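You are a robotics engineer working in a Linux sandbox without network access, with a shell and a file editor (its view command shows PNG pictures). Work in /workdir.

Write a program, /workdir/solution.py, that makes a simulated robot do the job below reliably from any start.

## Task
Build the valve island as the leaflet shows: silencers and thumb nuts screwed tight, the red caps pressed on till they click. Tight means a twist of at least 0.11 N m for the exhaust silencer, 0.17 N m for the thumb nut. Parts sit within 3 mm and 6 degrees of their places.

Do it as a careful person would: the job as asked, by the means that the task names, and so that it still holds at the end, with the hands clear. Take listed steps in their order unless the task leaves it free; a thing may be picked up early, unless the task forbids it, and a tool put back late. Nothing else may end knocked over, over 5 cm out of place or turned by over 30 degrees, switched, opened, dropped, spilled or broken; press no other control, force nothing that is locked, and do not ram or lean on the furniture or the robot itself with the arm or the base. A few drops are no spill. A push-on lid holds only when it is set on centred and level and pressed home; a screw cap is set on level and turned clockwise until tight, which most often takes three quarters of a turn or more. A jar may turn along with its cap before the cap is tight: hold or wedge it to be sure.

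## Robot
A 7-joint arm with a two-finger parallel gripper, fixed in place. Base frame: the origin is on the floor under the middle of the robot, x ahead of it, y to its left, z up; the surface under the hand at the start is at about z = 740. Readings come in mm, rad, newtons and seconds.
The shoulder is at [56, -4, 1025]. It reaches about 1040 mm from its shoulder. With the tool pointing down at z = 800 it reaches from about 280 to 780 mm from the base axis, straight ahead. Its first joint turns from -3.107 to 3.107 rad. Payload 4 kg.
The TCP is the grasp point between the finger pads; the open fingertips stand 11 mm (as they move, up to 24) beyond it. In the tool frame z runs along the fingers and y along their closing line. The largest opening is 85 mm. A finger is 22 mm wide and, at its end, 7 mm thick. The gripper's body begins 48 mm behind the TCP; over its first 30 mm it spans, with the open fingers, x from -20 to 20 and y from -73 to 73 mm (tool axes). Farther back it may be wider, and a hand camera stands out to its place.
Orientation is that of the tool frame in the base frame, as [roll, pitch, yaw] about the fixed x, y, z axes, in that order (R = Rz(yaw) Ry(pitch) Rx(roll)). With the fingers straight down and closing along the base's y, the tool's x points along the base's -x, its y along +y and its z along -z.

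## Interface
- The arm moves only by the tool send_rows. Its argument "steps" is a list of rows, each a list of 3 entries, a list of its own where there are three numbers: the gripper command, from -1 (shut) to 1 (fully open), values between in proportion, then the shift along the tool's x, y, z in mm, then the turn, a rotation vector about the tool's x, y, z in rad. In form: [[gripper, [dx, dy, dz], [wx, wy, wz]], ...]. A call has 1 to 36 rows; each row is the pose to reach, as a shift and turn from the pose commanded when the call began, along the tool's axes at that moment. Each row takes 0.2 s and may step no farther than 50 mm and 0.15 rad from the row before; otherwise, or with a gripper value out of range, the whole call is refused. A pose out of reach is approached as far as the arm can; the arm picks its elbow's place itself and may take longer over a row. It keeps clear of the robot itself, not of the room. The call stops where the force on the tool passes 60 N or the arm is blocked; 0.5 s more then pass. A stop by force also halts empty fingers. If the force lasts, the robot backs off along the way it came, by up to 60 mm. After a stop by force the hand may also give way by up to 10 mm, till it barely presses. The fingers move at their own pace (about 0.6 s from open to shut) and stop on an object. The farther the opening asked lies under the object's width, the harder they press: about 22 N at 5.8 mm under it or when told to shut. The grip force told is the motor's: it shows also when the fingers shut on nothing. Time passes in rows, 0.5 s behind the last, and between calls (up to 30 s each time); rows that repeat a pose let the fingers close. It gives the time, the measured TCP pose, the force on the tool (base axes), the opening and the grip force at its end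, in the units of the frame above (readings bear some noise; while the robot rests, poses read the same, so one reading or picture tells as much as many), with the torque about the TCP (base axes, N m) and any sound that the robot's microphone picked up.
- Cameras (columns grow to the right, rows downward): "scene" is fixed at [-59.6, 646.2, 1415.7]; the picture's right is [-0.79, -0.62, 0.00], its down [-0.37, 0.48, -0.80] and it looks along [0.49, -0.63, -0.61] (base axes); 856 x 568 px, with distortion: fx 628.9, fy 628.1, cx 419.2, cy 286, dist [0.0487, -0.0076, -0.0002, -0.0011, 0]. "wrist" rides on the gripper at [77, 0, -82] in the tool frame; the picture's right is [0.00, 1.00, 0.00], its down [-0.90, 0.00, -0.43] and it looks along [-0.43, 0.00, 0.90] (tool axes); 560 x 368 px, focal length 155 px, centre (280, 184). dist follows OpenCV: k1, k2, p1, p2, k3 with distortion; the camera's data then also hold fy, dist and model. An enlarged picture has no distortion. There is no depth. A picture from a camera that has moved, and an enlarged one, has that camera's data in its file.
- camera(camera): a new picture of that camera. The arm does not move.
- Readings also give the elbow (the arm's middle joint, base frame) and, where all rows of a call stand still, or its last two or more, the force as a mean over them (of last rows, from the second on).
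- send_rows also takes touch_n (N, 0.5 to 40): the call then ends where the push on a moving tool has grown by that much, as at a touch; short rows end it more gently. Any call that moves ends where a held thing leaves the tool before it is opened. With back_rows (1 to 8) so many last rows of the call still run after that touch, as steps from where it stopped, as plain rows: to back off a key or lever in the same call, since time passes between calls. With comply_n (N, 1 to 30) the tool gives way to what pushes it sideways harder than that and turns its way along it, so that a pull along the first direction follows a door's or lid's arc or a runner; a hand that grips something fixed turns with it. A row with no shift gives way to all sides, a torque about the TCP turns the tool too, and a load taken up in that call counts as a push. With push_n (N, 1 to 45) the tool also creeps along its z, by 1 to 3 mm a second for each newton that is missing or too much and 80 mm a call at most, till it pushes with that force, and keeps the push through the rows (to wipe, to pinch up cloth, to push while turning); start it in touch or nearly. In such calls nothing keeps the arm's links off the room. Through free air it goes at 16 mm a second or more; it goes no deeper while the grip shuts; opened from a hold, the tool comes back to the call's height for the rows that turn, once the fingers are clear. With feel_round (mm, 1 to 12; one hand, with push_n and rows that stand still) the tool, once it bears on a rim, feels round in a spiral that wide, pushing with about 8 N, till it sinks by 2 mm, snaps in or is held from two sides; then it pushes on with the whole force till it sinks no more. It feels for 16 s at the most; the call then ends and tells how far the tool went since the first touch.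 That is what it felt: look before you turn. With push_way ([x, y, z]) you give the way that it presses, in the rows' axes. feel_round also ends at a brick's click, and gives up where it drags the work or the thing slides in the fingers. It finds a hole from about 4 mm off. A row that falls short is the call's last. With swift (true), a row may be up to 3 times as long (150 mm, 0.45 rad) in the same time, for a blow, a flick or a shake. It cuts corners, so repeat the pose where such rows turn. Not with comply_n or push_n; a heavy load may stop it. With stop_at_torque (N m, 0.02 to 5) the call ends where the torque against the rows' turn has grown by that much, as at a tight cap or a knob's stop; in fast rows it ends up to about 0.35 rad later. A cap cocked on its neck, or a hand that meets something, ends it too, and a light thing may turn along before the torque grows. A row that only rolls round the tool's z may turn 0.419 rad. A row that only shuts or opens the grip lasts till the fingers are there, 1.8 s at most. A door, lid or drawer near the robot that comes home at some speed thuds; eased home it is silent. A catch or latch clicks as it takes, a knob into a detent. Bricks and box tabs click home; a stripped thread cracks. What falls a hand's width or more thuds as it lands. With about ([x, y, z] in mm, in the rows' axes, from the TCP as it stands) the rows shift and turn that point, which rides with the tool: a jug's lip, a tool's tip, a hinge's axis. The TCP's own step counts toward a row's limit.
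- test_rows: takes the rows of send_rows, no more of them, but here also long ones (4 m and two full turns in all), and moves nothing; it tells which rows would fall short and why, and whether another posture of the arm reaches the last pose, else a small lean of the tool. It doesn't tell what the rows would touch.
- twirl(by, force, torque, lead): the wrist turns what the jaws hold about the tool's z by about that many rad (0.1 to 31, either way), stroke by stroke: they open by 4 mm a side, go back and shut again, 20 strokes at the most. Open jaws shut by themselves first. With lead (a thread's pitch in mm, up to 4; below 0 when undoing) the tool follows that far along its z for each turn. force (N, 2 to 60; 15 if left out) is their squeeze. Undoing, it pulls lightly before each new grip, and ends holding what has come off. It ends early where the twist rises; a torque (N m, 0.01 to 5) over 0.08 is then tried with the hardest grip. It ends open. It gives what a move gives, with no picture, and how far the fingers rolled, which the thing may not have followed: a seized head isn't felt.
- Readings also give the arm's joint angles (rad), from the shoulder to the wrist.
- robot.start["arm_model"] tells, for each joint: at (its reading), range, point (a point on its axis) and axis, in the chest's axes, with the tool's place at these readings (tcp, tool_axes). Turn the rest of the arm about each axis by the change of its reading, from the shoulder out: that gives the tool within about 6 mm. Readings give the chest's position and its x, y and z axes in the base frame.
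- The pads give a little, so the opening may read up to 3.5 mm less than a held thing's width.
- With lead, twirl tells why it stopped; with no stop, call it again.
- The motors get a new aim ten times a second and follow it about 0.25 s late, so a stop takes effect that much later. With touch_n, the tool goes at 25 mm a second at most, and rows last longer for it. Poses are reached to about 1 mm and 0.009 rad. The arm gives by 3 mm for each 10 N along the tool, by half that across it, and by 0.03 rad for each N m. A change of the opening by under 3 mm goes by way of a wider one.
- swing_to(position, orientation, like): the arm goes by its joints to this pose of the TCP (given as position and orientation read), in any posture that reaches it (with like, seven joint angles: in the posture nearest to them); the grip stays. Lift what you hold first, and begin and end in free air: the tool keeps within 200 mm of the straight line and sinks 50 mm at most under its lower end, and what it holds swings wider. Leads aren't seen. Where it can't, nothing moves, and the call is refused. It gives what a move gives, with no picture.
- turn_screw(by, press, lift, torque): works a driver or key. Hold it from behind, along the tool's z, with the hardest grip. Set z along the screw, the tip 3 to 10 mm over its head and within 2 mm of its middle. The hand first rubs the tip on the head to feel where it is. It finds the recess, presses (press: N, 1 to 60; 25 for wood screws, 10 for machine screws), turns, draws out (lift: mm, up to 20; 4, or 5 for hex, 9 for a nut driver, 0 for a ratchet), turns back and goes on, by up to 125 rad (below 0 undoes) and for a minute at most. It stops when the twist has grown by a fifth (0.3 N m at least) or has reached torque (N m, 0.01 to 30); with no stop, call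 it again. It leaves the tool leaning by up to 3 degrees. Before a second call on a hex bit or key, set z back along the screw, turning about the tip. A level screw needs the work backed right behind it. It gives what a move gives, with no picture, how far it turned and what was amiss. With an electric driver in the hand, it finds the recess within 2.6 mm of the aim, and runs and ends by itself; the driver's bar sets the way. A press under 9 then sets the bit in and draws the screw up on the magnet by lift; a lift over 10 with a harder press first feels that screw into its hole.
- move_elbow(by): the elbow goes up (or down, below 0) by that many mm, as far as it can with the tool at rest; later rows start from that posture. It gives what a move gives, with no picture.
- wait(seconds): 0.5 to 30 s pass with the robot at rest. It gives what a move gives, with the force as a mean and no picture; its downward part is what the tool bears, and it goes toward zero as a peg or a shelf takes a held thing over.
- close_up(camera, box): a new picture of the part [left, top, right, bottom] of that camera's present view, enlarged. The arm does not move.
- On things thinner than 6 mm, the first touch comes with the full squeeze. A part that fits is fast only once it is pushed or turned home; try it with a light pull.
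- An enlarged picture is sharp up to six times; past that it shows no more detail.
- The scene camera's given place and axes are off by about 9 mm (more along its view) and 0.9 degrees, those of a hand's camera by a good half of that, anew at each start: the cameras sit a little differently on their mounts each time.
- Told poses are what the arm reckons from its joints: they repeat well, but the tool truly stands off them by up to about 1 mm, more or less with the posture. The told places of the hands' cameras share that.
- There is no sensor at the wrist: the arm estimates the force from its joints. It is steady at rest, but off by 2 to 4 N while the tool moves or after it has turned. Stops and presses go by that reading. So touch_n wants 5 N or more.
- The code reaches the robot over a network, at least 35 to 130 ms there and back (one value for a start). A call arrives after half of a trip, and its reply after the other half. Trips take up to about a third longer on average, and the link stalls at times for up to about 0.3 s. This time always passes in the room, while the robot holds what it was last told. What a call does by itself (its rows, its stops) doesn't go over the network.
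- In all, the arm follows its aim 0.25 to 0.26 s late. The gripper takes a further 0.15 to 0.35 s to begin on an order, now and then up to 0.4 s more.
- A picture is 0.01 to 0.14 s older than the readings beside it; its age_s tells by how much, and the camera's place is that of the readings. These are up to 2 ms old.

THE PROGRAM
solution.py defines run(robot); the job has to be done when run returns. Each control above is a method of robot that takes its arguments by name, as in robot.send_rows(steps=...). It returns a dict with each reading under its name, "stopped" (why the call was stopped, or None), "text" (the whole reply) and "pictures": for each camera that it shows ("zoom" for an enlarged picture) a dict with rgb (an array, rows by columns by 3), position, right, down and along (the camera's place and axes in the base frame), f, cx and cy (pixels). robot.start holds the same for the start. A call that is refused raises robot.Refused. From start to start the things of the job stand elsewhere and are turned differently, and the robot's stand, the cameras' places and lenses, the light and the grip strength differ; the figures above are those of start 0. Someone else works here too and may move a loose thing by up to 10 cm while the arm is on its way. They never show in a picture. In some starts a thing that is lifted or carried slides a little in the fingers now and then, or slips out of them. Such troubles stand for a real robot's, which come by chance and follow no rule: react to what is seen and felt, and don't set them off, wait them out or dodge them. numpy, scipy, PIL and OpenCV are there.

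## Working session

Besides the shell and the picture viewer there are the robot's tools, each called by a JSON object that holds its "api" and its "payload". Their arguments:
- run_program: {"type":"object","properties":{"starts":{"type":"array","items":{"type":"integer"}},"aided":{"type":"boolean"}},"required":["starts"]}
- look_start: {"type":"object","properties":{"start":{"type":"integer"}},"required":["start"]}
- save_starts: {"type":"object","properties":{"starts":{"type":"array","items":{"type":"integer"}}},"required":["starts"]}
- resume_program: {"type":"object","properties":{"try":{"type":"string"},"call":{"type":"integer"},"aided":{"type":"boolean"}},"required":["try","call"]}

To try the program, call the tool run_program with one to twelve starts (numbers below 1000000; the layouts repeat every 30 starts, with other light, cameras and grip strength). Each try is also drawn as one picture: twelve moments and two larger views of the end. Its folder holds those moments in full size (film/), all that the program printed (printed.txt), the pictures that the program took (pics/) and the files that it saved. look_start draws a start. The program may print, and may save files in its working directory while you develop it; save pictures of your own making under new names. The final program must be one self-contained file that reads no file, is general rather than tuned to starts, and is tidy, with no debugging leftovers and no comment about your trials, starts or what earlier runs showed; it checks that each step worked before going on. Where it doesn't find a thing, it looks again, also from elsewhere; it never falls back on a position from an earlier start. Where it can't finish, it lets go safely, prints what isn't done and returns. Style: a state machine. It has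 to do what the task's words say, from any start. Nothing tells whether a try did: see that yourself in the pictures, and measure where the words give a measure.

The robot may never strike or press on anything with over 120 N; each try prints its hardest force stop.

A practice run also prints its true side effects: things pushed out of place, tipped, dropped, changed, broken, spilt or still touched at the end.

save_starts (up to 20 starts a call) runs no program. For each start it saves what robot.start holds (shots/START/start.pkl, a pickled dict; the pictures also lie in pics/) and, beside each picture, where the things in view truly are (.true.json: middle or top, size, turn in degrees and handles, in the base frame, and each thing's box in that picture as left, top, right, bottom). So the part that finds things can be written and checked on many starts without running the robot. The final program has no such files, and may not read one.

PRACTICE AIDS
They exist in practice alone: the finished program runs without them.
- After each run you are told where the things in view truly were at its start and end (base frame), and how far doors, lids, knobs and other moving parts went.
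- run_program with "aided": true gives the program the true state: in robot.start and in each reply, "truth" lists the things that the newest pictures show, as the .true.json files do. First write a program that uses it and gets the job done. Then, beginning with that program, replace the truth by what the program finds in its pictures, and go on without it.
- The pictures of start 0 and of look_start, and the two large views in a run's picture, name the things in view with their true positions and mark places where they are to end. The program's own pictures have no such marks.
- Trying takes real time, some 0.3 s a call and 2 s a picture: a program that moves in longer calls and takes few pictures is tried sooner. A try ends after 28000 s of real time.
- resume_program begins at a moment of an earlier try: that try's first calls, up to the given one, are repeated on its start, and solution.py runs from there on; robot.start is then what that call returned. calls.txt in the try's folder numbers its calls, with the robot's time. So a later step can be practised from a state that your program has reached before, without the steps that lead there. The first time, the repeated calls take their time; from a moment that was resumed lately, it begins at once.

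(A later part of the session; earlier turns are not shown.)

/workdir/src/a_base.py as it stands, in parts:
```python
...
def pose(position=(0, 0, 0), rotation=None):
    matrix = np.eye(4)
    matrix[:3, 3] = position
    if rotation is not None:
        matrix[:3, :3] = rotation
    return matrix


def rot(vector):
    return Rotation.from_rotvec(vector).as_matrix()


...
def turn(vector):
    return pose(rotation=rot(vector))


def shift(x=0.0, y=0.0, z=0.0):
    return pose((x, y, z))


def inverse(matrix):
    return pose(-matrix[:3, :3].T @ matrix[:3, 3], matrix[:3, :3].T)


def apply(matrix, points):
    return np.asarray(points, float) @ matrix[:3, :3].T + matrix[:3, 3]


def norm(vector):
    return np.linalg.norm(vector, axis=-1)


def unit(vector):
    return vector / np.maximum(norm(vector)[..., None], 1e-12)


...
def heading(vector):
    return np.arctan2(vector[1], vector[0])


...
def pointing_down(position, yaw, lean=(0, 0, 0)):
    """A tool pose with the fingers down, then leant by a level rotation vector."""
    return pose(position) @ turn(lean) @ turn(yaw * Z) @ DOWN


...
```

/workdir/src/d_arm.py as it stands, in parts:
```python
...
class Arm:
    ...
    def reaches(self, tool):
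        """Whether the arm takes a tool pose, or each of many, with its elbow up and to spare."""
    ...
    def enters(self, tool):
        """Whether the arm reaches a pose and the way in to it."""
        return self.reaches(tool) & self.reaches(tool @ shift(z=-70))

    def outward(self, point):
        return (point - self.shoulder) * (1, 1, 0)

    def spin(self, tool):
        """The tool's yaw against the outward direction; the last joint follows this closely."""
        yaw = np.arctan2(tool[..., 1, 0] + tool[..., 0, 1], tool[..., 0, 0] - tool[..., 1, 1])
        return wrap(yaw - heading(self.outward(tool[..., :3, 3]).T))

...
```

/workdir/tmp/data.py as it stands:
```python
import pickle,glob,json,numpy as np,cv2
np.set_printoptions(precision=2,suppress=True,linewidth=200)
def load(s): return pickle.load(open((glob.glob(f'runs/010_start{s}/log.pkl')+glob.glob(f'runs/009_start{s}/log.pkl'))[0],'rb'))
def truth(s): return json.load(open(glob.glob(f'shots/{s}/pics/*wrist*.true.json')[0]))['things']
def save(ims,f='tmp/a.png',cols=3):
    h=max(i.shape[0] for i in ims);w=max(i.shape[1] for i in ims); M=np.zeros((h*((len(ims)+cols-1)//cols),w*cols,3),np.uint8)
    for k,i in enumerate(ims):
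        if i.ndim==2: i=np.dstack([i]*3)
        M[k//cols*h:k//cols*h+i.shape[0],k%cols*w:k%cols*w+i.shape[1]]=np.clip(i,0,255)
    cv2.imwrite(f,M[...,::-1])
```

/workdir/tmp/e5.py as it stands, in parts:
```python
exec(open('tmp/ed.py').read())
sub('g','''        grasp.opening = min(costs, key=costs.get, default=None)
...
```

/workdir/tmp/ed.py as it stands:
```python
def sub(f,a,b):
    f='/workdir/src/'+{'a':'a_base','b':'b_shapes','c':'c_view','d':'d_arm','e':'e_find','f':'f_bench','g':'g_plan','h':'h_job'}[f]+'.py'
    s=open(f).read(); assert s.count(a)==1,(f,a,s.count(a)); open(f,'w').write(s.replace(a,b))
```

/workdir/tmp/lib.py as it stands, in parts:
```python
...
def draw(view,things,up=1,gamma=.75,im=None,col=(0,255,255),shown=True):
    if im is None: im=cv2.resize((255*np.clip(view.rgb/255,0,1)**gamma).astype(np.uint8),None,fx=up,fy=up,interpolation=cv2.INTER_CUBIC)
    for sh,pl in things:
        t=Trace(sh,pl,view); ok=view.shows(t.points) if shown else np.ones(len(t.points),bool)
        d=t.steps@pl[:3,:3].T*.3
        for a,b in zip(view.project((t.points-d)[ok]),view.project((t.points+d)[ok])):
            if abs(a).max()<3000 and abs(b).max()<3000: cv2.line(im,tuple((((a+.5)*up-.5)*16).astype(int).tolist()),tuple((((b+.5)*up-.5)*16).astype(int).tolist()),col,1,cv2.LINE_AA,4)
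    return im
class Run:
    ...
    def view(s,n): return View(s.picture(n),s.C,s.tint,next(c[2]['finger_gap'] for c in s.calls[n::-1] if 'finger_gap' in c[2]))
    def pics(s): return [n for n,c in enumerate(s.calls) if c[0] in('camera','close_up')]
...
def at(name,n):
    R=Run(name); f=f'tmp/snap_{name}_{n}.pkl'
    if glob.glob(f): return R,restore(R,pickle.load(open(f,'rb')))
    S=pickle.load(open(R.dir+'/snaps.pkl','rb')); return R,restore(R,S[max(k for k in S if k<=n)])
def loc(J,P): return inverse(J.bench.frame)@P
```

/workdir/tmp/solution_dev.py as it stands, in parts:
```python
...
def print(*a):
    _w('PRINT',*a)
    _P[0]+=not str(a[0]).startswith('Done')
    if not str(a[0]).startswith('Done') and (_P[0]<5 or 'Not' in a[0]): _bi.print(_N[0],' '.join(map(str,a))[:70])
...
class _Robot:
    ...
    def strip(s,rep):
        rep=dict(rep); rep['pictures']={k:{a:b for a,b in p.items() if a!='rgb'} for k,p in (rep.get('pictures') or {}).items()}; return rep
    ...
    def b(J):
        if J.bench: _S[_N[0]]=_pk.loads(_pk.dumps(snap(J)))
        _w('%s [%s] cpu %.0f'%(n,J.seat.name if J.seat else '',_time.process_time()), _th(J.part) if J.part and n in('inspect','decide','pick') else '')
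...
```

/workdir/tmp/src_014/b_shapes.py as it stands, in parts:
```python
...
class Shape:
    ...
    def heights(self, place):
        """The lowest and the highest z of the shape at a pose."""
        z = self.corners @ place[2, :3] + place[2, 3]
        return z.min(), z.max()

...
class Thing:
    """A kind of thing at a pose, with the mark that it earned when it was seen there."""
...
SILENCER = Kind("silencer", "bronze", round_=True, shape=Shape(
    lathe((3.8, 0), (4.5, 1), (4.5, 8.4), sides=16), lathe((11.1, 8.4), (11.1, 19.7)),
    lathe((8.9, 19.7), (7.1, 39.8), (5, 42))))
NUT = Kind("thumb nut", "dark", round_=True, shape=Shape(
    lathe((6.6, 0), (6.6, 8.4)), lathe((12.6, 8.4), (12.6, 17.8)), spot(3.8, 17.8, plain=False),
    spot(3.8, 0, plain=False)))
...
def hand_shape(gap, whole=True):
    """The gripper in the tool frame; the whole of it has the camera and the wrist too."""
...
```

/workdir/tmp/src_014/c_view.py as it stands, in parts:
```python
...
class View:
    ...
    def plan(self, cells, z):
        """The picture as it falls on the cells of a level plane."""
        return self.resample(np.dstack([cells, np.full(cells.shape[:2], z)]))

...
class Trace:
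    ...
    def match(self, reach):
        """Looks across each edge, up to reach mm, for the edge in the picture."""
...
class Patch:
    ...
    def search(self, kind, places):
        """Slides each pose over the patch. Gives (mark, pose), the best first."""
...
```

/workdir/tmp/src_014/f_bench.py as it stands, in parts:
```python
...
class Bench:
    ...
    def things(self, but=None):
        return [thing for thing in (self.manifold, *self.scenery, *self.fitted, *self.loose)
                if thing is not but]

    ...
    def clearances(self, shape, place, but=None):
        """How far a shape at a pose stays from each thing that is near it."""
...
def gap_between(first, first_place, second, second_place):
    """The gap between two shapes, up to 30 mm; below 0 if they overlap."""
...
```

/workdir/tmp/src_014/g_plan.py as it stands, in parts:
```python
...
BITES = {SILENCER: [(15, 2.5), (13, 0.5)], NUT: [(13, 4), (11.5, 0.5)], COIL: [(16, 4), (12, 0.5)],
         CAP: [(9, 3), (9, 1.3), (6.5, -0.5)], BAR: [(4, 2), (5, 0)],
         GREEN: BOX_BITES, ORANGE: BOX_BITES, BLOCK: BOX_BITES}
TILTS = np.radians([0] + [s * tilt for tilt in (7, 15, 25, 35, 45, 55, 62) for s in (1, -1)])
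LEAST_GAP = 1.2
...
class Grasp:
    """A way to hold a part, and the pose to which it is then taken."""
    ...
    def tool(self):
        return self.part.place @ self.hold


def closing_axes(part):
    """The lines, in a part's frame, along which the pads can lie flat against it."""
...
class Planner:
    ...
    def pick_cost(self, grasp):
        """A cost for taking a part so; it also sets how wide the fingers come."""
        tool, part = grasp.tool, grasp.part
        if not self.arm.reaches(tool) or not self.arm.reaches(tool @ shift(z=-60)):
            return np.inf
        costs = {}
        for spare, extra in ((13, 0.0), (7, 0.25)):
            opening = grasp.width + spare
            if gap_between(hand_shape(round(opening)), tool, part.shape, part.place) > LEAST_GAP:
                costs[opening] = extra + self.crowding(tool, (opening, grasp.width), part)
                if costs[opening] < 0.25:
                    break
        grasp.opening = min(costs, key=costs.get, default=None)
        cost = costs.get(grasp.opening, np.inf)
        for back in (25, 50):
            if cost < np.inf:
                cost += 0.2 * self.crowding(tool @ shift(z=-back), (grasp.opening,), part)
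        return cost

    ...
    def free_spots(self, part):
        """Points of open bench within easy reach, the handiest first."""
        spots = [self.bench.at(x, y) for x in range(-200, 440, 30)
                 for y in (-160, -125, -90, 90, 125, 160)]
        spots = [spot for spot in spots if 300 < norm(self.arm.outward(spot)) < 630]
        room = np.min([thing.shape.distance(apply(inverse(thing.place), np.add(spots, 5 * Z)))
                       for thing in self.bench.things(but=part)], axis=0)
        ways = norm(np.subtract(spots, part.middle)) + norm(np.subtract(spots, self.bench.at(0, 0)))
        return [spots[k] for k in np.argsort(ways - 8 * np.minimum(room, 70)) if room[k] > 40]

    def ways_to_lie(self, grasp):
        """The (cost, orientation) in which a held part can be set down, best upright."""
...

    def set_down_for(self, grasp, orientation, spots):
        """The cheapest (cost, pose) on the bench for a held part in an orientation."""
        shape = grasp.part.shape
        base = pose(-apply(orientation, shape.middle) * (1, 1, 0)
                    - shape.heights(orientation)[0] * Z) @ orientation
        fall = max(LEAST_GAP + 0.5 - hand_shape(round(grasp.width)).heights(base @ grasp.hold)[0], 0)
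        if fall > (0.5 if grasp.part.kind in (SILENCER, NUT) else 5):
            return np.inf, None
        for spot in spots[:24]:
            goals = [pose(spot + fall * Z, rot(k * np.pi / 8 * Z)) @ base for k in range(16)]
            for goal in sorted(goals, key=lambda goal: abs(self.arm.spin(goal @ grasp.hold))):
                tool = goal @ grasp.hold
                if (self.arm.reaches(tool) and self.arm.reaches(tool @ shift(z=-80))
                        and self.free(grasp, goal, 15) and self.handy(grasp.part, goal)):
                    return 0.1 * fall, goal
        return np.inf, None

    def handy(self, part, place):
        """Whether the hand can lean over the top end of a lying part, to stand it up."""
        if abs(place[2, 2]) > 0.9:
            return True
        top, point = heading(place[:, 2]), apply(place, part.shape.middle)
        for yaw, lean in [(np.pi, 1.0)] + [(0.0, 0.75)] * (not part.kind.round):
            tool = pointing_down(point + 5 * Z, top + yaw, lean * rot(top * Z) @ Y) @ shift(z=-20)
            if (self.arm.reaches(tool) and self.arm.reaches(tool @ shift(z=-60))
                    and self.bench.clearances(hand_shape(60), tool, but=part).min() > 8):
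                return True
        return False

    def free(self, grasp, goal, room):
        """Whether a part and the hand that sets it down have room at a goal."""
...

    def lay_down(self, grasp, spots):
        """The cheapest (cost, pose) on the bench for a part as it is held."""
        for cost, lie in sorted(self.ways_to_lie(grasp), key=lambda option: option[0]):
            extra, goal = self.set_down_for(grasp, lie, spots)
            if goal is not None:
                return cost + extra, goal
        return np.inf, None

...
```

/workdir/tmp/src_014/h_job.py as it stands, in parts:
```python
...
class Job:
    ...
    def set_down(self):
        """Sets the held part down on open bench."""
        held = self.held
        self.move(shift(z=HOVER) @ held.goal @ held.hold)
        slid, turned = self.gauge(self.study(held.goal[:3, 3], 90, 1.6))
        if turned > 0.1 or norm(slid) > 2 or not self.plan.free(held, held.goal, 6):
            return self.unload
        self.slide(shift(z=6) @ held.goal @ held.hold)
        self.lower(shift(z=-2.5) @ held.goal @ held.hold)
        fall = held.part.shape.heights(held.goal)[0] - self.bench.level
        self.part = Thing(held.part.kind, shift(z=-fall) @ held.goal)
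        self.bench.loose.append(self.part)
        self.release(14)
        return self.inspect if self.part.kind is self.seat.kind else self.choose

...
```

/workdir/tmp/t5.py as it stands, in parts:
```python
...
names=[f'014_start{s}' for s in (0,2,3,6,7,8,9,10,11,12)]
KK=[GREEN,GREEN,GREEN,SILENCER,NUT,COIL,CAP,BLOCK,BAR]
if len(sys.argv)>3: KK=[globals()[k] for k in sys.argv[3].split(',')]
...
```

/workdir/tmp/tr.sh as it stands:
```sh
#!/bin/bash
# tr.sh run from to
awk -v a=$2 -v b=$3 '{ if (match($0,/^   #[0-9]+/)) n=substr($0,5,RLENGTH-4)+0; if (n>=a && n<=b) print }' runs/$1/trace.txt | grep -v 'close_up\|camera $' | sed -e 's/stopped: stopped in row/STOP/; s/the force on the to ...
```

```bash
cd /workdir && cat > tmp/e1.py <<'E'
exec(open('tmp/ed.py').read())
s=open('src/g_plan.py').read()
a=s.index('    def set_down_for('); b=s.index('    def lay_down(')
s=s[:a]+'''    def set_down_for(self, grasp, orientation, spots):
        """The cheapest (cost, pose) on the bench for a held part in an orientation."""
        shape = grasp.part.shape
        base = pose(-apply(orientation, shape.middle) * (1, 1, 0)
                    - shape.heights(orientation)[0] * Z) @ orientation
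        fall = max(LEAST_GAP + 0.5 - hand_shape(round(grasp.width)).heights(base @ grasp.hold)[0], 0)
        if fall > (0.5 if grasp.part.kind in (SILENCER, NUT) else 5) or not len(spots):
            return np.inf, None
        holds = [grasp.hold]
        if abs(base[2, 2]) < 0.9:  # the hand must then lean over the top end, to stand it up
            top = heading(base[:, 2])
            holds.append(inverse(base) @ pointing_down(apply(base, shape.middle) + 5 * Z, top,
                                                       0.7 * rot(top * Z) @ Y) @ shift(z=-20))
        turned = np.array([shift(z=fall) @ turn(k * np.pi / 8 * Z) @ base for k in range(16)])
        goals = (np.array([pose(spot) for spot in spots])[:, None] @ turned).reshape(-1, 4, 4)
        costs = 0.1 * (np.arange(len(goals)) // 16) + np.max(
            [np.where(self.arm.enters(goals @ hold), abs(self.arm.spin(goals @ hold)), np.inf)
             for hold in holds], axis=0)
        for k in np.argsort(costs)[:80]:
            if costs[k] < np.inf and all(self.free(grasp, goals[k], 15, hold) for hold in holds):
                return 0.1 * fall, goals[k]
        return np.inf, None

    def free(self, grasp, goal, room, hold):
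        """Whether a part has room at a goal, with the hand at a hold on it."""
        hand = hand_shape(round(grasp.width + 14))
        return (self.bench.clearances(grasp.part.shape, goal, but=grasp.part).min() > room
                and self.bench.clearances(hand, goal @ hold, but=grasp.part).min() > room / 2)

'''+s[b:]
open('src/g_plan.py','w').write(s)
sub('g','if not self.arm.reaches(tool) or not self.arm.reaches(tool @ shift(z=-60)):','if not self.arm.enters(tool):')
sub('g','300 < norm(self.arm.outward(spot)) < 630','300 < norm(self.arm.outward(spot)) < 680')
sub('h','self.plan.free(held, held.goal, 6)','self.plan.free(held, held.goal, 6, held.hold)')
E
python3 tmp/e1.py; sed -i 's/KK=\[GREEN,GREEN,GREEN,SILENCER,NUT,COIL,CAP,BLOCK,BAR\]/KK=[GREEN,GREEN,SILENCER,NUT,COIL,CAP,NUT,CAP,BLOCK]/' tmp/t5.py; export OMP_NUM_THREADS=1 OPENBLAS_NUM_THREADS=1; (timeout 560 python3 tmp/t5.py 1 170 > tmp/o1.txt 2>&1 &  timeout 560 python3 tmp/t5.py 2 170 > tmp/o2.txt 2>&1; wait); cat tmp/o1.txt tmp/o2.txt | sed "s/[(']//g" | cut -c1-420
```

```text
36 014_start8 green valve FAIL 0.0s [-159.  213.] up-0.7 top91 r741
43 014_start7 silencer FAIL 0.8s [ 47. 163.] up-0.2 top-77 r700 t0/0 | [  11. -111.] up-0.2 top12 r440 t0/0 | [  11. -111.] up-0.2 top12 r440 t0/0 | [  11. -111.] up-0.2 top12 r440 t0/0 | [  11. -111.] up-0.2 top12 r440 t0/0
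62 014_start7 silencer FAIL 1.5s [-409.  -36.] up-1.0 top-9 r593 t35/44 | [-160.  121.] up-0.2 top-85 r651 t0/0 | [-160.  121.] up-0.2 top-85 r651 t0/0 | [-160.  121.] up-0.2 top-85 r651 t0/0 | [-160.  121.] up-0.2 top-85 r651 t0/0
76 014_start11 silencer FAIL 1.4s [294. -22.] up-1.0 top-127 r491 t35/44 | [110. 120.] up-0.2 top-61 r549 t0/0 | [110. 120.] up-0.2 top-61 r549 t0/0 | [110. 120.] up-0.2 top-61 r549 t0/0 | [110. 120.] up-0.2 top-61 r549 t0/0
[blanking block, 0), 2), blanking block, 1), 13), coil, 0), 5), coil, 1), 12), coil, 2), 1), green valve, FAIL), 1), green valve, 0), 1), green valve, 1), 26), green valve, 2), 15), red cap, 0), 10), red cap, 1), 8), red cap, 2), 18), silencer, FAIL), 3), silencer, 0), 5), silencer, 1), 3), silencer, 2), 8), thumb nut, 0), 10), thumb nut, 1), 19), thumb nut, 2), 10)]
[blanking block, 0), 4), blanking block, 1), 7), coil, 0), 8), coil, 1), 7), coil, 2), 2), green valve, 0), 7), green valve, 1), 16), green valve, 2), 12), red cap, 0), 13), red cap, 1), 8), red cap, 2), 27), silencer, 0), 8), silencer, 1), 2), silencer, 2), 12), thumb nut, 0), 11), thumb nut, 1), 16), thumb nut, 2), 10)]
```

```bash
cd /workdir && cat > tmp/t.py <<'E'
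exec(open('tmp/lib.py').read())
R,J=at('014_start7',32); b=J.bench
print([r[2,2].round(2) for r in SILENCER.rests])
rest=[r for r in SILENCER.rests if -.4<r[2,2]<-.1][0]
p=b.at(11,-111); P=shift(*p)@turn((heading(J.arm.outward(p))+.2-heading(rest[:,2]))*Z)@rest
part=Thing(SILENCER,P); b.loose.append(part); spots=J.plan.free_spots(part)
for axis,tilt,(k,bite) in product(closing_axes(part),TILTS,enumerate(BITES[SILENCER][:1])):
    down=-part.place[2,:3]; ap=rot(tilt*axis)@unit(down-axis*(down@axis))
    if abs(axis[2])>.9 or abs(tilt)<.5: continue
    g=Grasp(part,axis,ap,bite)
    print('%.0f'%np.degrees(tilt),'cam %.1f'%g.tool[2,0],J.arm.enters(g.tool),'%.1f'%J.plan.pick_cost(g),'low %.1f'%(hand_shape(30).heights(g.tool)[0]-b.level),[(round(c,1),round(J.plan.set_down_for(g,l,spots)[0],1),(l@g.hold)[2,2].round(2)) for c,l in J.plan.ways_to_lie(g)])
E
python3 tmp/t.py | sed 's/np.float64//g'
```

```text
[(1.0), (-0.19), (-1.0)]
35 cam 0.6 False inf low 3.8 [((7.0), 0.0, (-0.82)), ((9.6), 0.0, (-0.72)), ((9.6), 0.0, (-0.72))]
-35 cam -0.6 True 0.0 low 3.8 [((7.0), 0.0, (-0.82))]
45 cam 0.7 False inf low 2.6 [((7.2), 0.0, (-0.71)), ((9.3), 0.0, (-0.83)), ((9.3), 0.0, (-0.83))]
-45 cam -0.7 True inf low 2.6 [((1.0), 0.0, (-0.56)), ((1.0), 0.0, (-0.56)), ((7.2), 0.0, (-0.71))]
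55 cam 0.8 False inf low 1.6 [((7.5), (0.0), (-0.57)), ((9.2), 0.0, (-0.91)), ((9.2), 0.0, (-0.91))]
-55 cam -0.8 False inf low -7.2 [((0.6), 0.0, (-0.69)), ((0.6), 0.0, (-0.69)), ((7.5), inf, (-0.57))]
62 cam 0.9 False inf low 1.1 [((7.8), inf, (-0.47)), ((9.1), 0.0, (-0.96)), ((9.1), 0.0, (-0.96))]
-62 cam -0.9 False inf low -24.4 [((0.5), 0.0, (-0.78)), ((0.5), 0.0, (-0.78)), ((7.8), inf, (-0.47))]
35 cam 0.6 False inf low 3.8 [((7.0), 0.0, (-0.82))]
-35 cam -0.6 False inf low 3.8 [((7.0), 0.0, (-0.82)), ((9.6), 0.0, (-0.72)), ((9.6), 0.0, (-0.72))]
45 cam 0.7 False inf low 2.6 [((1.0), inf, (-0.56)), ((1.0), inf, (-0.56)), ((7.2), 0.0, (-0.71))]
-45 cam -0.7 False inf low 2.6 [((7.2), 0.0, (-0.71)), ((9.3), 0.0, (-0.83)), ((9.3), 0.0, (-0.83))]
55 cam 0.8 False inf low 1.6 [((0.6), 0.0, (-0.69)), ((0.6), 0.0, (-0.69)), ((7.5), (0.0), (-0.57))]
-55 cam -0.8 False inf low -7.2 [((7.5), inf, (-0.57)), ((9.2), 0.0, (-0.91)), ((9.2), 0.0, (-0.91))]
62 cam 0.9 False inf low 1.1 [((0.5), 0.0, (-0.78)), ((0.5), 0.0, (-0.78)), ((7.8), inf, (-0.47))]
-62 cam -0.9 False inf low -24.4 [((7.8), inf, (-0.47)), ((9.1), 0.0, (-0.96)), ((9.1), 0.0, (-0.96))]
```

```bash
cd /workdir && cat >> tmp/t.py <<'E'
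axis=closing_axes(part)[0]; down=-part.place[2,:3]
for a in (-35,-40,-45):
  g=Grasp(part,axis,rot(np.radians(a)*axis)@unit(down-axis*(down@axis)),BITES[SILENCER][0])
  for back in(0,25,50):
    h=hand_shape(35); T=g.tool@shift(z=-back); print(a,back,gap_between(h,T,part.shape,part.place),[(t.kind.name,round(gap_between(h,T,t.shape,t.place),1)) for t in b.things(part) if gap_between(h,T,t.shape,t.place)<30])
E
python3 tmp/t.py | sed 's/np.float64//g' | tail -9
```

```text
-35 0 6.4633923797859705 [('manifold', (5.5)), ('red cap', (23.6))]
-35 25 11.364801569824863 [('manifold', (25.6))]
-35 50 30.0 []
-40 0 6.463394050609759 [('manifold', (-1.5)), ('red cap', (21.6))]
-40 25 10.681134656437289 [('manifold', (12.4))]
-40 50 30.0 [('manifold', (27.0))]
-45 0 6.4633917810908255 [('manifold', (-11.3)), ('red cap', (19.7))]
-45 25 10.359244548882828 [('manifold', (7.2))]
-45 50 28.864064355577455 [('manifold', (22.1))]
```

```bash
cd /workdir && cat > tmp/e1.py <<'E'
exec(open('tmp/ed.py').read())
sub('g','''            holds.append(inverse(base) @ pointing_down(apply(base, shape.middle) + 5 * Z, top,
                                                       0.7 * rot(top * Z) @ Y) @ shift(z=-20))
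''','''            tool = pointing_down(apply(base, shape.middle), top, 0.8 * rot(top * Z) @ Y)
            holds.append(inverse(base) @ tool @ shift(z=-15))
''')
E
python3 tmp/e1.py; export OMP_NUM_THREADS=1 OPENBLAS_NUM_THREADS=1; (timeout 560 python3 tmp/t5.py 1 250 > tmp/o1.txt 2>&1 &  timeout 560 python3 tmp/t5.py 3 250 GREEN,SILENCER > tmp/o2.txt 2>&1; wait); cat tmp/o1.txt tmp/o2.txt | sed "s/[(']//g" | cut -c1-420
```

```text
36 014_start8 green valve FAIL 0.0s [-159.  213.] up-0.7 top91 r741
[blanking block, 0), 8), blanking block, 1), 18), coil, 0), 7), coil, 1), 16), coil, 2), 1), green valve, FAIL), 1), green valve, 0), 5), green valve, 1), 30), green valve, 2), 21), red cap, 0), 16), red cap, 1), 19), red cap, 2), 25), silencer, 0), 7), silencer, 1), 6), silencer, 2), 17), thumb nut, 0), 13), thumb nut, 1), 25), thumb nut, 2), 15)]
1 014_start3 silencer FAIL 0.4s [-138.   53.] up-0.2 top40 r546
46 014_start2 green valve FAIL 0.0s [-428.  133.] up0.0 top-90 r730
[green valve, FAIL), 1), green valve, 0), 13), green valve, 1), 79), green valve, 2), 29), silencer, FAIL), 1), silencer, 0), 40), silencer, 1), 16), silencer, 2), 71)]
```

```bash
cd /workdir && tmp/tr.sh 014_start0 495 522 170; cat > tmp/t.py <<'E'
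exec(open('tmp/lib.py').read())
R,J=at('014_start0',499); b=J.bench
ims=[]
for n in [n for n in R.pics() if 494<n<520][:6]:
    v=R.view(n); ims.append(draw(v,[(t.shape,t.place) for t in b.things()]))
save(ims)
for n in (503,511,519):
  R,J=at('014_start0',n); g=J.grasp
  for z in (0,-10):
    h=hand_shape(round(g.opening)); T=g.tool@shift(z=z); print(n,z,loc(J,T)[:3,[0,2,3]].T.round(2).tolist(),[(t.kind.name,round(float(gap_between(h,T,t.shape,t.place)),1)) for t in J.bench.things() if gap_between(h,T,t.shape,t.place)<30])
E
python3 tmp/t.py
```

```text
   #495 t1172 1  [35.2,13.3,82.9] gap 24.7 F [-0.1,1.0,-1.3] j3 -0.13 j7 0.26
   #496 t1173 4  [35.0,12.8,136.0] gap 24.7 F [-0.1,0.8,-0.9] j3 -0.13 j7 0.28
check [red cap on valve 4] cpu 53 
  SEATED red cap 1 0.97 [-0.2,0.4,0.39] tilt 0.1
PRINT Done: check the red cap on valve 4
inspect [red cap on valve 5] cpu 53 red cap 0.92 [-497.0,161.0,-31.0]
   #498 t1177 15  [-477.7,131.3,102.1] gap 24.7 F [0.3,1.4,-0.5] j3 -0.22 j7 -0.09
decide [red cap on valve 5] cpu 53 red cap 0.89 [-497.0,160.0,-31.0]
  GRASP final True open 30 tilt 0 goal [70.0,13.0,53.0] up 1.0
pick [red cap on valve 5] cpu 53 red cap 0.89 [-497.0,160.0,-31.0]
   #500 t1179 4  [-496.2,159.3,53.8] gap 29.6 F [-0.5,0.1,-0.8] j3 -0.19 j7 -0.14
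   #502 t1180 1  [-496.2,160.9,46.6] gap 29.6 F [-0.3,-0.9,-0.6] j3 -0.19 j7 -0.14
   #503 t1183 10 {'touch_n': 7} [-497.6,161.4,9.7] gap 29.6 F [0.2,0.7,1.3] j3 -0.19 j7 -0.15 STOP 10: the force on the tool changed by as much as was ask
PRINT pick: the fingers met something on the way to the part
recover [red cap on valve 5] cpu 54 
   #504 t1184 1  [-497.1,160.6,9.9] gap 39.5 F [-0.0,1.1,2.3] j3 -0.19 j7 -0.15
   #505 t1185 3  [-496.5,160.1,63.6] gap 39.5 F [-0.2,0.1,-1.1] j3 -0.19 j7 -0.14
inspect [red cap on valve 5] cpu 54 red cap 0.98 [-497.0,160.0,-31.0]
   #506 t1186 2  [-476.7,131.0,104.1] gap 39.5 F [-0.2,1.7,-0.7] j3 -0.21 j7 -0.09
decide [red cap on valve 5] cpu 54 red cap 0.90 [-496.0,160.0,-31.0]
  GRASP final True open 30 tilt 0 goal [70.0,13.0,53.0] up 1.0
pick [red cap on valve 5] cpu 54 red cap 0.90 [-496.0,160.0,-31.0]
   #508 t1188 4  [-496.5,160.1,55.8] gap 29.6 F [0.4,1.9,0.6] j3 -0.18 j7 -0.13
   #510 t1189 1  [-496.5,160.6,46.2] gap 29.6 F [0.8,1.8,0.1] j3 -0.18 j7 -0.13
   #511 t1192 10 {'touch_n': 7} [-497.7,161.3,8.7] gap 29.6 F [0.2,-0.4,-0.4] j3 -0.18 j7 -0.14 STOP 10: the force on the tool changed by as much as was ask
PRINT pick: the fingers met something on the way to the part
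recover [red cap on valve 5] cpu 55 
   #512 t1193 1  [-496.4,160.2,8.3] gap 39.5 F [0.3,-0.1,-0.2] j3 -0.18 j7 -0.13
   #513 t1194 3  [-496.4,160.6,64.0] gap 39.5 F [-0.5,-0.3,-1.1] j3 -0.18 j7 -0.12
inspect [red cap on valve 5] cpu 55 red cap 0.98 [-497.0,160.0,-31.0]
   #514 t1195 2  [-476.6,131.9,103.9] gap 39.5 F [-0.5,0.2,-1.1] j3 -0.20 j7 -0.08
decide [red cap on valve 5] cpu 56 red cap 0.91 [-497.0,160.0,-31.0]
  GRASP final True open 30 tilt 0 goal [70.0,13.0,53.0] up 1.0
pick [red cap on valve 5] cpu 56 red cap 0.91 [-497.0,160.0,-31.0]
   #516 t1198 4  [-496.7,161.2,54.7] gap 30.8 F [0.1,0.1,-0.9] j3 -0.18 j7 -0.12
   #518 t1199 1  [-496.6,161.0,46.3] gap 30.8 F [-0.4,0.1,-1.2] j3 -0.17 j7 -0.13
   #519 t1201 10 {'touch_n': 7} [-497.0,160.4,-0.8] gap 30.8 F [-1.1,-0.8,2.1] j3 -0.17 j7 -0.13
grip [red cap on valve 5] cpu 56 
   #521 t1202 1  [-497.0,160.4,-0.5] gap 16.7 F [-0.8,-0.5,1.7] j3 -0.17 j7 -0.14
  SEEMING red cap [-0.18,-0.29,0.33] hold [0.55,0.32,30.58]
carry [red cap on valve 5] cpu 56 
503 0 [[-0.5, 0.86, 0.0], [0.0, 0.0, -1.0], [-496.66, 160.32, -0.79]] [('tray', 21.5), ('bin', 22.0), ('red cap', 6.5)]
503 -10 [[-0.5, 0.86, 0.0], [0.0, 0.0, -1.0], [-496.66, 160.32, 9.21]] [('tray', 21.5), ('bin', 28.5), ('red cap', 6.5)]
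511 0 [[-0.5, 0.86, 0.0], [0.0, 0.0, -1.0], [-496.59, 160.4, -0.79]] [('tray', 21.5), ('bin', 21.9), ('red cap', 6.5)]
511 -10 [[-0.5, 0.86, 0.0], [0.0, 0.0, -1.0], [-496.59, 160.4, 9.21]] [('tray', 21.5), ('bin', 28.4), ('red cap', 6.5)]
519 0 [[-0.5, 0.86, 0.0], [0.0, 0.0, -1.0], [-496.76, 160.49, -0.79]] [('tray', 21.7), ('bin', 21.9), ('red cap', 6.5)]
519 -10 [[-0.5, 0.86, 0.0], [0.0, 0.0, -1.0], [-496.76, 160.49, 9.21]] [('tray', 21.7), ('bin', 28.3), ('red cap', 6.5)]
```

View /workdir/tmp/a.png

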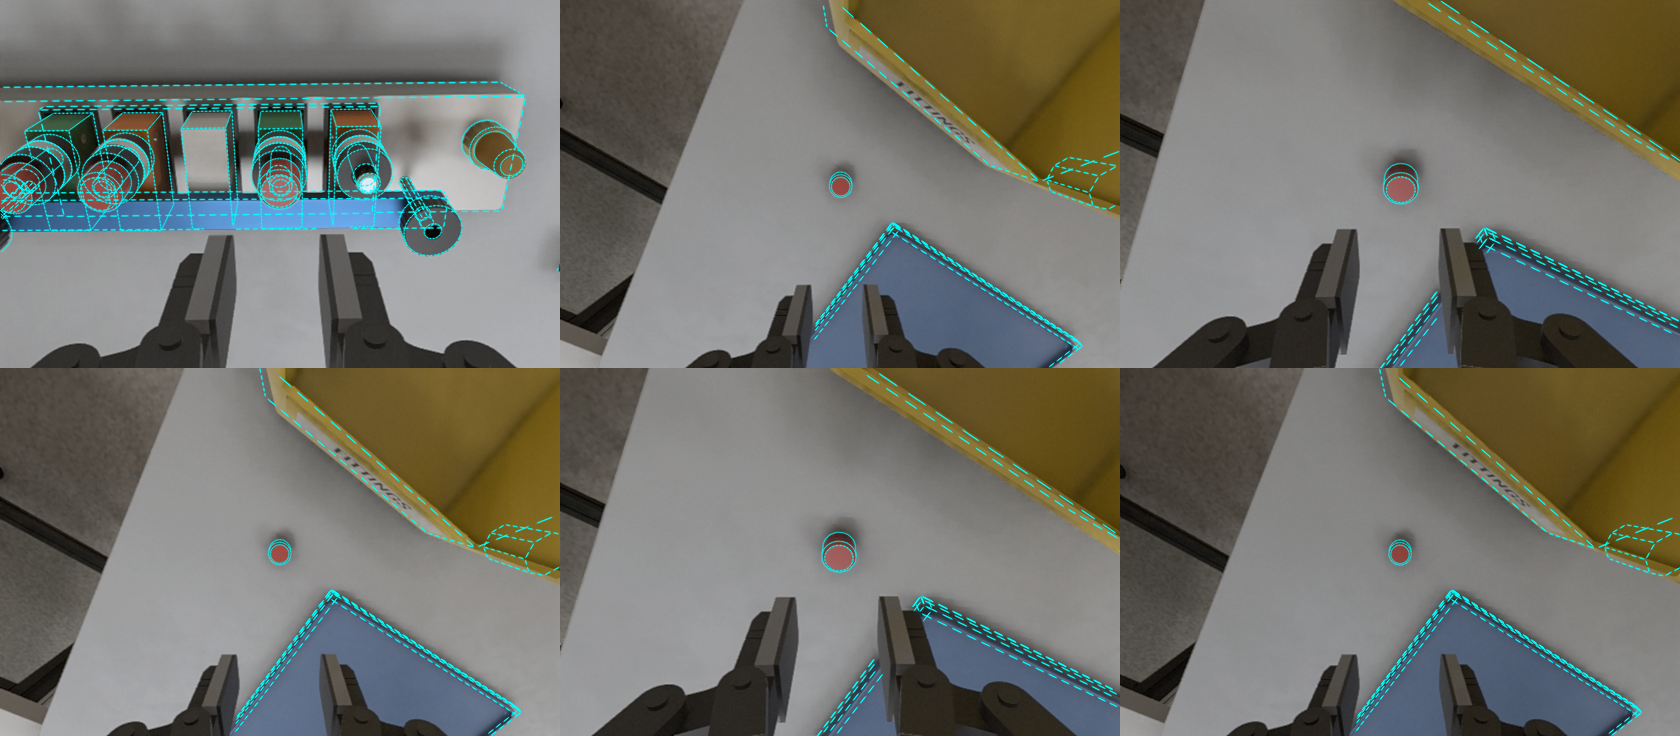

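```bash
cd /workdir && cat > tmp/t.py <<'E'
import re,glob,collections,numpy as np
D=collections.defaultdict(list)
for f in sorted(glob.glob('runs/01[24]_*/trace.txt')):
    st=None
    for l in open(f):
        m=re.match(r'(\w+) \[([a-z]+ ?[a-z]*)',l)
        if m: st=(m[1],m[2][:6])
        if 'touch_n' in l:
            F=eval(re.search(r'F (\[[^]]*\])',l)[1]); D[st if st[0] in('insert','set_down') else st[:1],'stopped' in l].append(F[2])
for k in sorted(D,key=str): print(k,len(D[k]),np.percentile(D[k],[0,10,50,90,100]).round(1))
E
python3 tmp/t.py; python3 - <<'E'
import pickle
L=[c for c in pickle.load(open('/workdir/runs/014_start0/log.pkl','rb')) if isinstance(c[2],dict)]
print(L[503][2]['text']); print(L[503][1]['steps'][-2:])
E
```

```text
(('finish',), False) 2 [-0.9 -0.8 -0.6 -0.3 -0.2]
(('finish',), True) 4 [-0.4 -0.2  0.5  1.1  1.3]
(('insert', 'blanki'), False) 14 [-3.9 -1.1  0.5  4.   5.4]
(('insert', 'blanki'), True) 8 [0.5 0.7 1.2 2.4 2.8]
(('insert', 'clamp '), False) 20 [-3.6 -0.7  2.2  4.8  5.2]
(('insert', 'clamp '), True) 2 [2.1 2.2 2.8 3.4 3.6]
(('insert', 'coil o'), False) 66 [-3.4 -1.4  1.8  4.6  5.8]
(('insert', 'coil o'), True) 8 [-0.4  0.4  1.3  2.5  2.6]
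(('insert', 'green '), False) 40 [-2.5 -1.2  0.   4.5  5.3]
(('insert', 'green '), True) 11 [-0.8 -0.7  0.6  1.7  2.4]
(('insert', 'orange'), False) 39 [-1.6 -1.1  1.1  4.2  5.1]
(('insert', 'orange'), True) 8 [-2.7 -1.6  0.2  1.2  1.7]
(('insert', 'red ca'), False) 39 [-3.8 -1.1  0.7  4.3  5.7]
(('insert', 'red ca'), True) 20 [-1.  -0.4  0.7  1.9  3.5]
(('insert', 'silenc'), False) 20 [-2.7 -1.4 -0.2  0.3  3.1]
(('insert', 'silenc'), True) 33 [-1.  -0.8  0.3  1.6  3.8]
(('insert', 'thumb '), False) 17 [-1.1 -0.8 -0.2  1.4  2.3]
(('insert', 'thumb '), True) 25 [-1.2 -0.6  0.3  1.3  1.6]
(('pick',), False) 300 [-4.2 -1.4  0.1  1.3  2.8]
(('pick',), True) 2 [-0.4 -0.2  0.4  1.1  1.3]
(('run_down',), False) 44 [-3.3 -0.9  0.2  1.5  2.4]
(('set_down', 'clamp '), False) 4 [2.3 2.5 3.4 4.5 4.8]
(('set_down', 'coil o'), False) 6 [2.3 2.4 2.8 4.1 4.4]
(('set_down', 'green '), False) 8 [2.3 2.9 3.7 4.8 5.7]
(('set_down', 'green '), True) 5 [0.2 0.2 0.5 1.1 1.3]
(('set_down', 'orange'), False) 5 [2.8 3.  3.6 4.5 4.8]
(('set_down', 'red ca'), False) 26 [1.8 2.6 4.1 5.4 5.9]
(('set_down', 'silenc'), False) 8 [0.9 1.2 2.  3.3 5. ]
(('set_down', 'silenc'), True) 1 [1.2 1.2 1.2 1.2 1.2]
(('set_down', 'thumb '), False) 8 [1.3 1.5 2.9 3.4 3.9]
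(('tighten',), False) 72 [-1.5 -1.1  0.   1.3  2.4]
clock: 1182.9
position: [628.0, 384.6, 780.4]
orientation: [-3.142, -0.014, 0.523]
contact_force: [0.2, 0.7, 1.3]
moment: [-0.02, -0.22, -0.13]
finger_gap: 29.6
finger_force: 0.0
joint angles: [0.536, 1.166, -0.187, 0.749, 0.185, 1.223, -0.148]
elbow: [394.9, 192.8, 1192.1]
joints allow a turn about the tool's z of: [3.142, -3.491]
chest position: [0.2, -0.1, 1024.7]
chest axes: [[1.0, 0.0, 0.0], [0.0, 1.0, 0.0], [0.0, 0.0, 1.0]]
stopped in row 10: the force on the tool changed by as much as was asked; the commanded pose now lies on the row's line, as far along as the tool got
[[-0.2929730440541072, [-0.0348397095482369, -0.2183868357905112, 42.40861878591966], [0.00025843527032621904, 0.0006496349533516212, -9.671741166928743e-05]], [-0.2929730440541072, [-0.038710788386993045, -0.24265203976724337, 47.120687539910705], [0.00028715030036246565, 0.0007218166148351349, -0.00010746379074361316]]]
```

```bash
cd /workdir && for f in runs/01[1-4]_*/trace.txt; do grep -H -B4 -E "PRINT.*(left the|does not show|held thing|leaves)" $f | grep -v "close_up" | cut -c6-200 | sed 's/trace.txt//'; done | head -70; grep -H GAUGE runs/01[24]*/trace.txt | awk '{ if ($(NF-2)>0.08) print }' | cut -c6-120
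```

```text
011_start0/-carry [clamp bar on the studs] cpu 47 
011_start0/-   #194 t465 send_ 15  [-0.2, -14.0, 100.4] gap 16.0 F [-1.5, -0.6, 0.5] j3 0.12 j7 -1.22
011_start0/-  GAUGE clamp bar [-0.08, -0.05, 0.32] 0.003 mark 0.91
011_start0/:PRINT carry: the seat of the clamp bar on the studs does not show

011_start0/-carry [clamp bar on the studs] cpu 53 
011_start0/-   #221 t502 send_ 9  [0.7, -12.9, 100.1] gap 16.0 F [-0.5, 0.6, -2.0] j3 0.21 j7 -1.17
011_start0/-  GAUGE clamp bar [0.52, 0.01, 0.07] 0.005 mark 0.90
011_start0/:PRINT carry: the seat of the clamp bar on the studs does not show

011_start0/-carry [clamp bar on the studs] cpu 54 
011_start0/-   #237 t523 send_ 8  [0.4, -13.1, 99.1] gap 16.0 F [1.1, 0.0, -0.6] j3 0.24 j7 -1.15
011_start0/-  GAUGE clamp bar [-0.08, -0.11, 0.14] 0.004 mark 0.90
011_start0/:PRINT carry: the seat of the clamp bar on the studs does not show

011_start0/-   #552 t955 send_ 9  [-0.4, -13.7, 100.0] gap 16.0 F [-0.5, 0.0, -0.5] j3 0.36 j7 -1.07
011_start0/-   #553 t956 move_ 0 {'by': 200} [-0.4, -13.7, 99.7] gap 16.0 F [-0.3, 0.0, -0.4] j3 0.36 j7 -1.07
011_start0/-  GAUGE clamp bar [-0.07, -0.16, 0.19] 0.003 mark 0.92
011_start0/:PRINT carry: the seat of the clamp bar on the studs does not show

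011_start0/-   #569 t976 send_ 8  [0.3, -14.2, 99.3] gap 16.0 F [-0.5, 0.2, -2.4] j3 0.39 j7 -1.05
011_start0/-   #570 t977 move_ 0 {'by': 200} [0.2, -14.2, 100.0] gap 16.0 F [-0.1, 0.2, -2.0] j3 0.39 j7 -1.04
011_start0/-  GAUGE clamp bar [0.17, -0.21, 0.13] 0.001 mark 0.90
011_start0/:PRINT carry: the seat of the clamp bar on the studs does not show
012_start1/-carry [red cap on valve 1] cpu 73 
012_start1/-   #549 t1238 send_ 9  [-69.5, 13.3, 120.7] gap 16.7 F [-0.3, -0.9, -1.2] j3 -0.01 j7 0.01
012_start1/-  GAUGE red cap [-0.26, -0.0, 0.33] 0.005 mark 0.69
012_start1/:PRINT carry: the seat of the red cap on valve 1 does not show

012_start1/-carry [red cap on valve 1] cpu 76 
012_start1/-   #567 t1259 send_ 9  [-70.5, 12.6, 121.0] gap 16.7 F [0.5, 1.6, 0.6] j3 -0.02 j7 -0.00
012_start1/-  GAUGE red cap [-0.26, -0.01, 0.34] 0.005 mark 0.71
012_start1/:PRINT carry: the seat of the red cap on valve 1 does not show

012_start1/-carry [red cap on valve 1] cpu 78 
012_start1/-   #585 t1280 send_ 9  [-69.5, 12.6, 120.9] gap 16.7 F [0.7, 0.6, -0.8] j3 -0.03 j7 -0.00
012_start1/-  GAUGE red cap [-0.16, -0.01, 0.21] 0.004 mark 0.72
012_start1/:PRINT carry: the seat of the red cap on valve 1 does not show

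012_start1/-carry [red cap on valve 1] cpu 79 
012_start1/-   #603 t1301 send_ 9  [-70.6, 12.4, 120.6] gap 16.7 F [-0.4, 1.6, 1.2] j3 -0.03 j7 -0.01
012_start1/-  GAUGE red cap [-0.19, 0.01, 0.25] 0.003 mark 0.72
012_start1/:PRINT carry: the seat of the red cap on valve 1 does not show

012_start1/-carry [red cap on valve 1] cpu 81 
012_start1/-   #621 t1322 send_ 9  [-70.0, 12.7, 121.7] gap 16.7 F [1.5, 0.3, 0.5] j3 -0.04 j7 -0.01
012_start1/-  GAUGE red cap [-0.26, 0.0, 0.32] 0.005 mark 0.71
012_start1/:PRINT carry: the seat of the red cap on valve 1 does not show

012_start1/-carry [red cap on valve 1] cpu 83 
012_start1/-   #639 t1342 send_ 9  [-70.8, 12.6, 121.3] gap 16.7 F [1.9, 0.3, -1.6] j3 -0.04 j7 -0.01
012_start1/-  GAUGE red cap [-0.24, 0.01, 0.31] 0.004 mark 0.71
012_start1/:PRINT carry: the seat of the red cap on valve 1 does not show

012_start1/-carry [red cap on valve 1] cpu 85 
012_start1/-   #657 t1364 send_ 9  [-70.0, 13.9, 122.1] gap 16.7 F [-1.1, 0.1, -0.6] j3 -0.04 j7 -0.01
012_start1/-  GAUGE red cap [-0.17, 0.0, 0.26] 0.003 mark 0.71
012_start1/:PRINT carry: the seat of the red cap on valve 1 does not show

012_start1/-carry [red cap on valve 1] cpu 87 
012_start1/-   #675 t1386 send_ 9  [-70.8, 12.3, 121.2] gap 16.7 F [0.3, -0.7, -0.3] j3 -0.04 j7 -0.02
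012_start1/-  GAUGE red cap [-0.23, -0.01, 0.32] 0.003 mark 0.72
012_start1/:PRINT carry: the seat of the red cap on valve 1 does not show
012_start3/-  SEEMING silencer [-0.19, 0.07, 0.23] hold [0.41, 0.11, 36.57]
012_start3/-carry [silencer in port 1] cpu 32 
012_start3/-   #42 t77 send_ 16  [176.9, 5.7, 85.4] gap 0.0 F [0.6, 0.5, 0.1] j3 0.10 j7 0.08 stopped: stopped in row 7: the held thing left the tool; the commanded pose is 
012_start3/:PRINT carry: stopped in row 7: the held thing left the tool; the commanded pose is now the measured one
012_start4/-carry [red cap on valve 1] cpu 73 
012_start4/-   #497 t1175 send_ 13  [-70.0, 13.6, 122.2] gap 16.8 F [-0.2, -0.6, -3.4] j3 -0.06 j7 -0.13
012_start4/-  GAUGE red cap [-0.27, -0.05, 0.26] 0.007 mark 0.69
012_start5/trace.txt:  GAUGE coil [-1.94, 0.12, -3.11] 0.524 mark 0.82
012_start5/trace.txt:  GAUGE coil [0.78, -0.19, 4.94] 0.537 mark 0.86
014_start3/trace.txt:  GAUGE silencer [-0.35, -0.23, 0.5] 0.202 mark 0.85
```

```bash
cd /workdir && for f in runs/01[24]_*/trace.txt; do grep -H -B6 -E "^   #.*held thing left" $f | grep -E "held thing|GRASP|\[.*cpu|send_" | cut -c6-130 | sed 's/trace.txt//; s/stopped: stopped//' | tail -8; done; echo; grep -H GAUGE runs/01[24]*/trace.txt | python3 -c "
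import sys,re
for l in sys.stdin:
    v=eval(re.search(r'\[.*\]',l)[0])
    if max(map(abs,v))>1.3: print(l.strip()[5:])"
```

```text
012_start3/-grip [silencer in port 1] cpu 32 
012_start3/-   #40 t75 send_ 1  [199.9, -2.8, 5.4] gap 21.1 F [0.0, -0.5, 0.0] j3 0.11 j7 0.09
012_start3/-carry [silencer in port 1] cpu 32 
012_start3/:   #42 t77 send_ 16  [176.9, 5.7, 85.4] gap 0.0 F [0.6, 0.5, 0.1] j3 0.10 j7 0.08  in ro
014_start11/-grip [orange valve in pocket 2] cpu 33 
014_start11/-   #176 t430 send_ 1  [-207.0, -163.9, -0.4] gap 51.9 F [-0.6, 0.4, -0.0] j3 0.02 j7 -0.83
014_start11/-carry [orange valve in pocket 2] cpu 33 
014_start11/:   #178 t433 send_ 19  [-203.6, -157.4, 111.5] gap 0.0 F [-2.0, -0.8, -0.4] j3 0.05 j7 -0.87 stopped: s
014_start11/-grip [orange valve in pocket 5] cpu 39 
014_start11/-   #213 t487 send_ 1  [-195.1, -144.5, -4.1] gap 51.9 F [-0.1, -0.3, 0.3] j3 0.27 j7 0.01
014_start11/-set_down [orange valve in pocket 5] cpu 39 
014_start11/:   #215 t494 send_ 27  [26.0, 119.8, 25.7] gap 0.0 F [2.6, 1.9, -7.1] j3 -0.22 j7 2.45 
014_start6/-grip [green valve in pocket 1] cpu 33 
014_start6/-   #120 t338 send_ 1  [-82.3, -101.7, -0.6] gap 52.1 F [-0.0, -0.9, 0.5] j3 -0.01 j7 -0.51
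014_start6/-carry [green valve in pocket 1] cpu 33 
014_start6/:   #122 t341 send_ 23  [-78.7, -70.7, 79.5] gap 0.0 F [0.5, -0.6, -1.3] j3 -0.16 j7 0.04 stopped: stoppe
014_start6/-grip [thumb nut on stud 2] cpu 51 
014_start6/-   #301 t723 send_ 1  [452.7, 51.8, 0.9] gap 24.0 F [-1.0, 1.5, -0.9] j3 0.09 j7 0.09
014_start6/-set_down [thumb nut on stud 2] cpu 51 
014_start6/:   #303 t726 send_ 19  [212.4, 109.0, 80.7] gap 0.0 F [0.8, 2.2, 1.0] j3 0.08 j7 0.01  i

012_start2/trace.txt:  GAUGE orange valve [-1.13, -0.22, 1.5] 0.001 mark 0.89
012_start4/trace.txt:  GAUGE orange valve [-0.76, 0.12, 1.42] 0.005 mark 0.89
012_start5/trace.txt:  GAUGE coil [-1.94, 0.12, -3.11] 0.524 mark 0.82
012_start5/trace.txt:  GAUGE coil [0.78, -0.19, 4.94] 0.537 mark 0.86
012_start6/trace.txt:  GAUGE orange valve [-0.41, 0.01, 5.8] 0.009 mark 0.90
012_start7/trace.txt:  GAUGE green valve [-1.68, -0.13, -3.86] 0.006 mark 0.81
014_start0/trace.txt:  GAUGE orange valve [-0.01, -0.01, 2.57] 0.010 mark 0.84
014_start2/trace.txt:  GAUGE orange valve [-0.82, -0.15, 1.39] 0.001 mark 0.86
014_start3/trace.txt:  GAUGE green valve [-1.06, 0.28, 1.58] 0.008 mark 0.81
014_start3/trace.txt:  GAUGE clamp bar [0.43, -0.26, 5.77] 0.033 mark 0.81
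014_start6/trace.txt:  GAUGE blanking block [0.49, 0.04, 3.07] 0.016 mark 0.63
```

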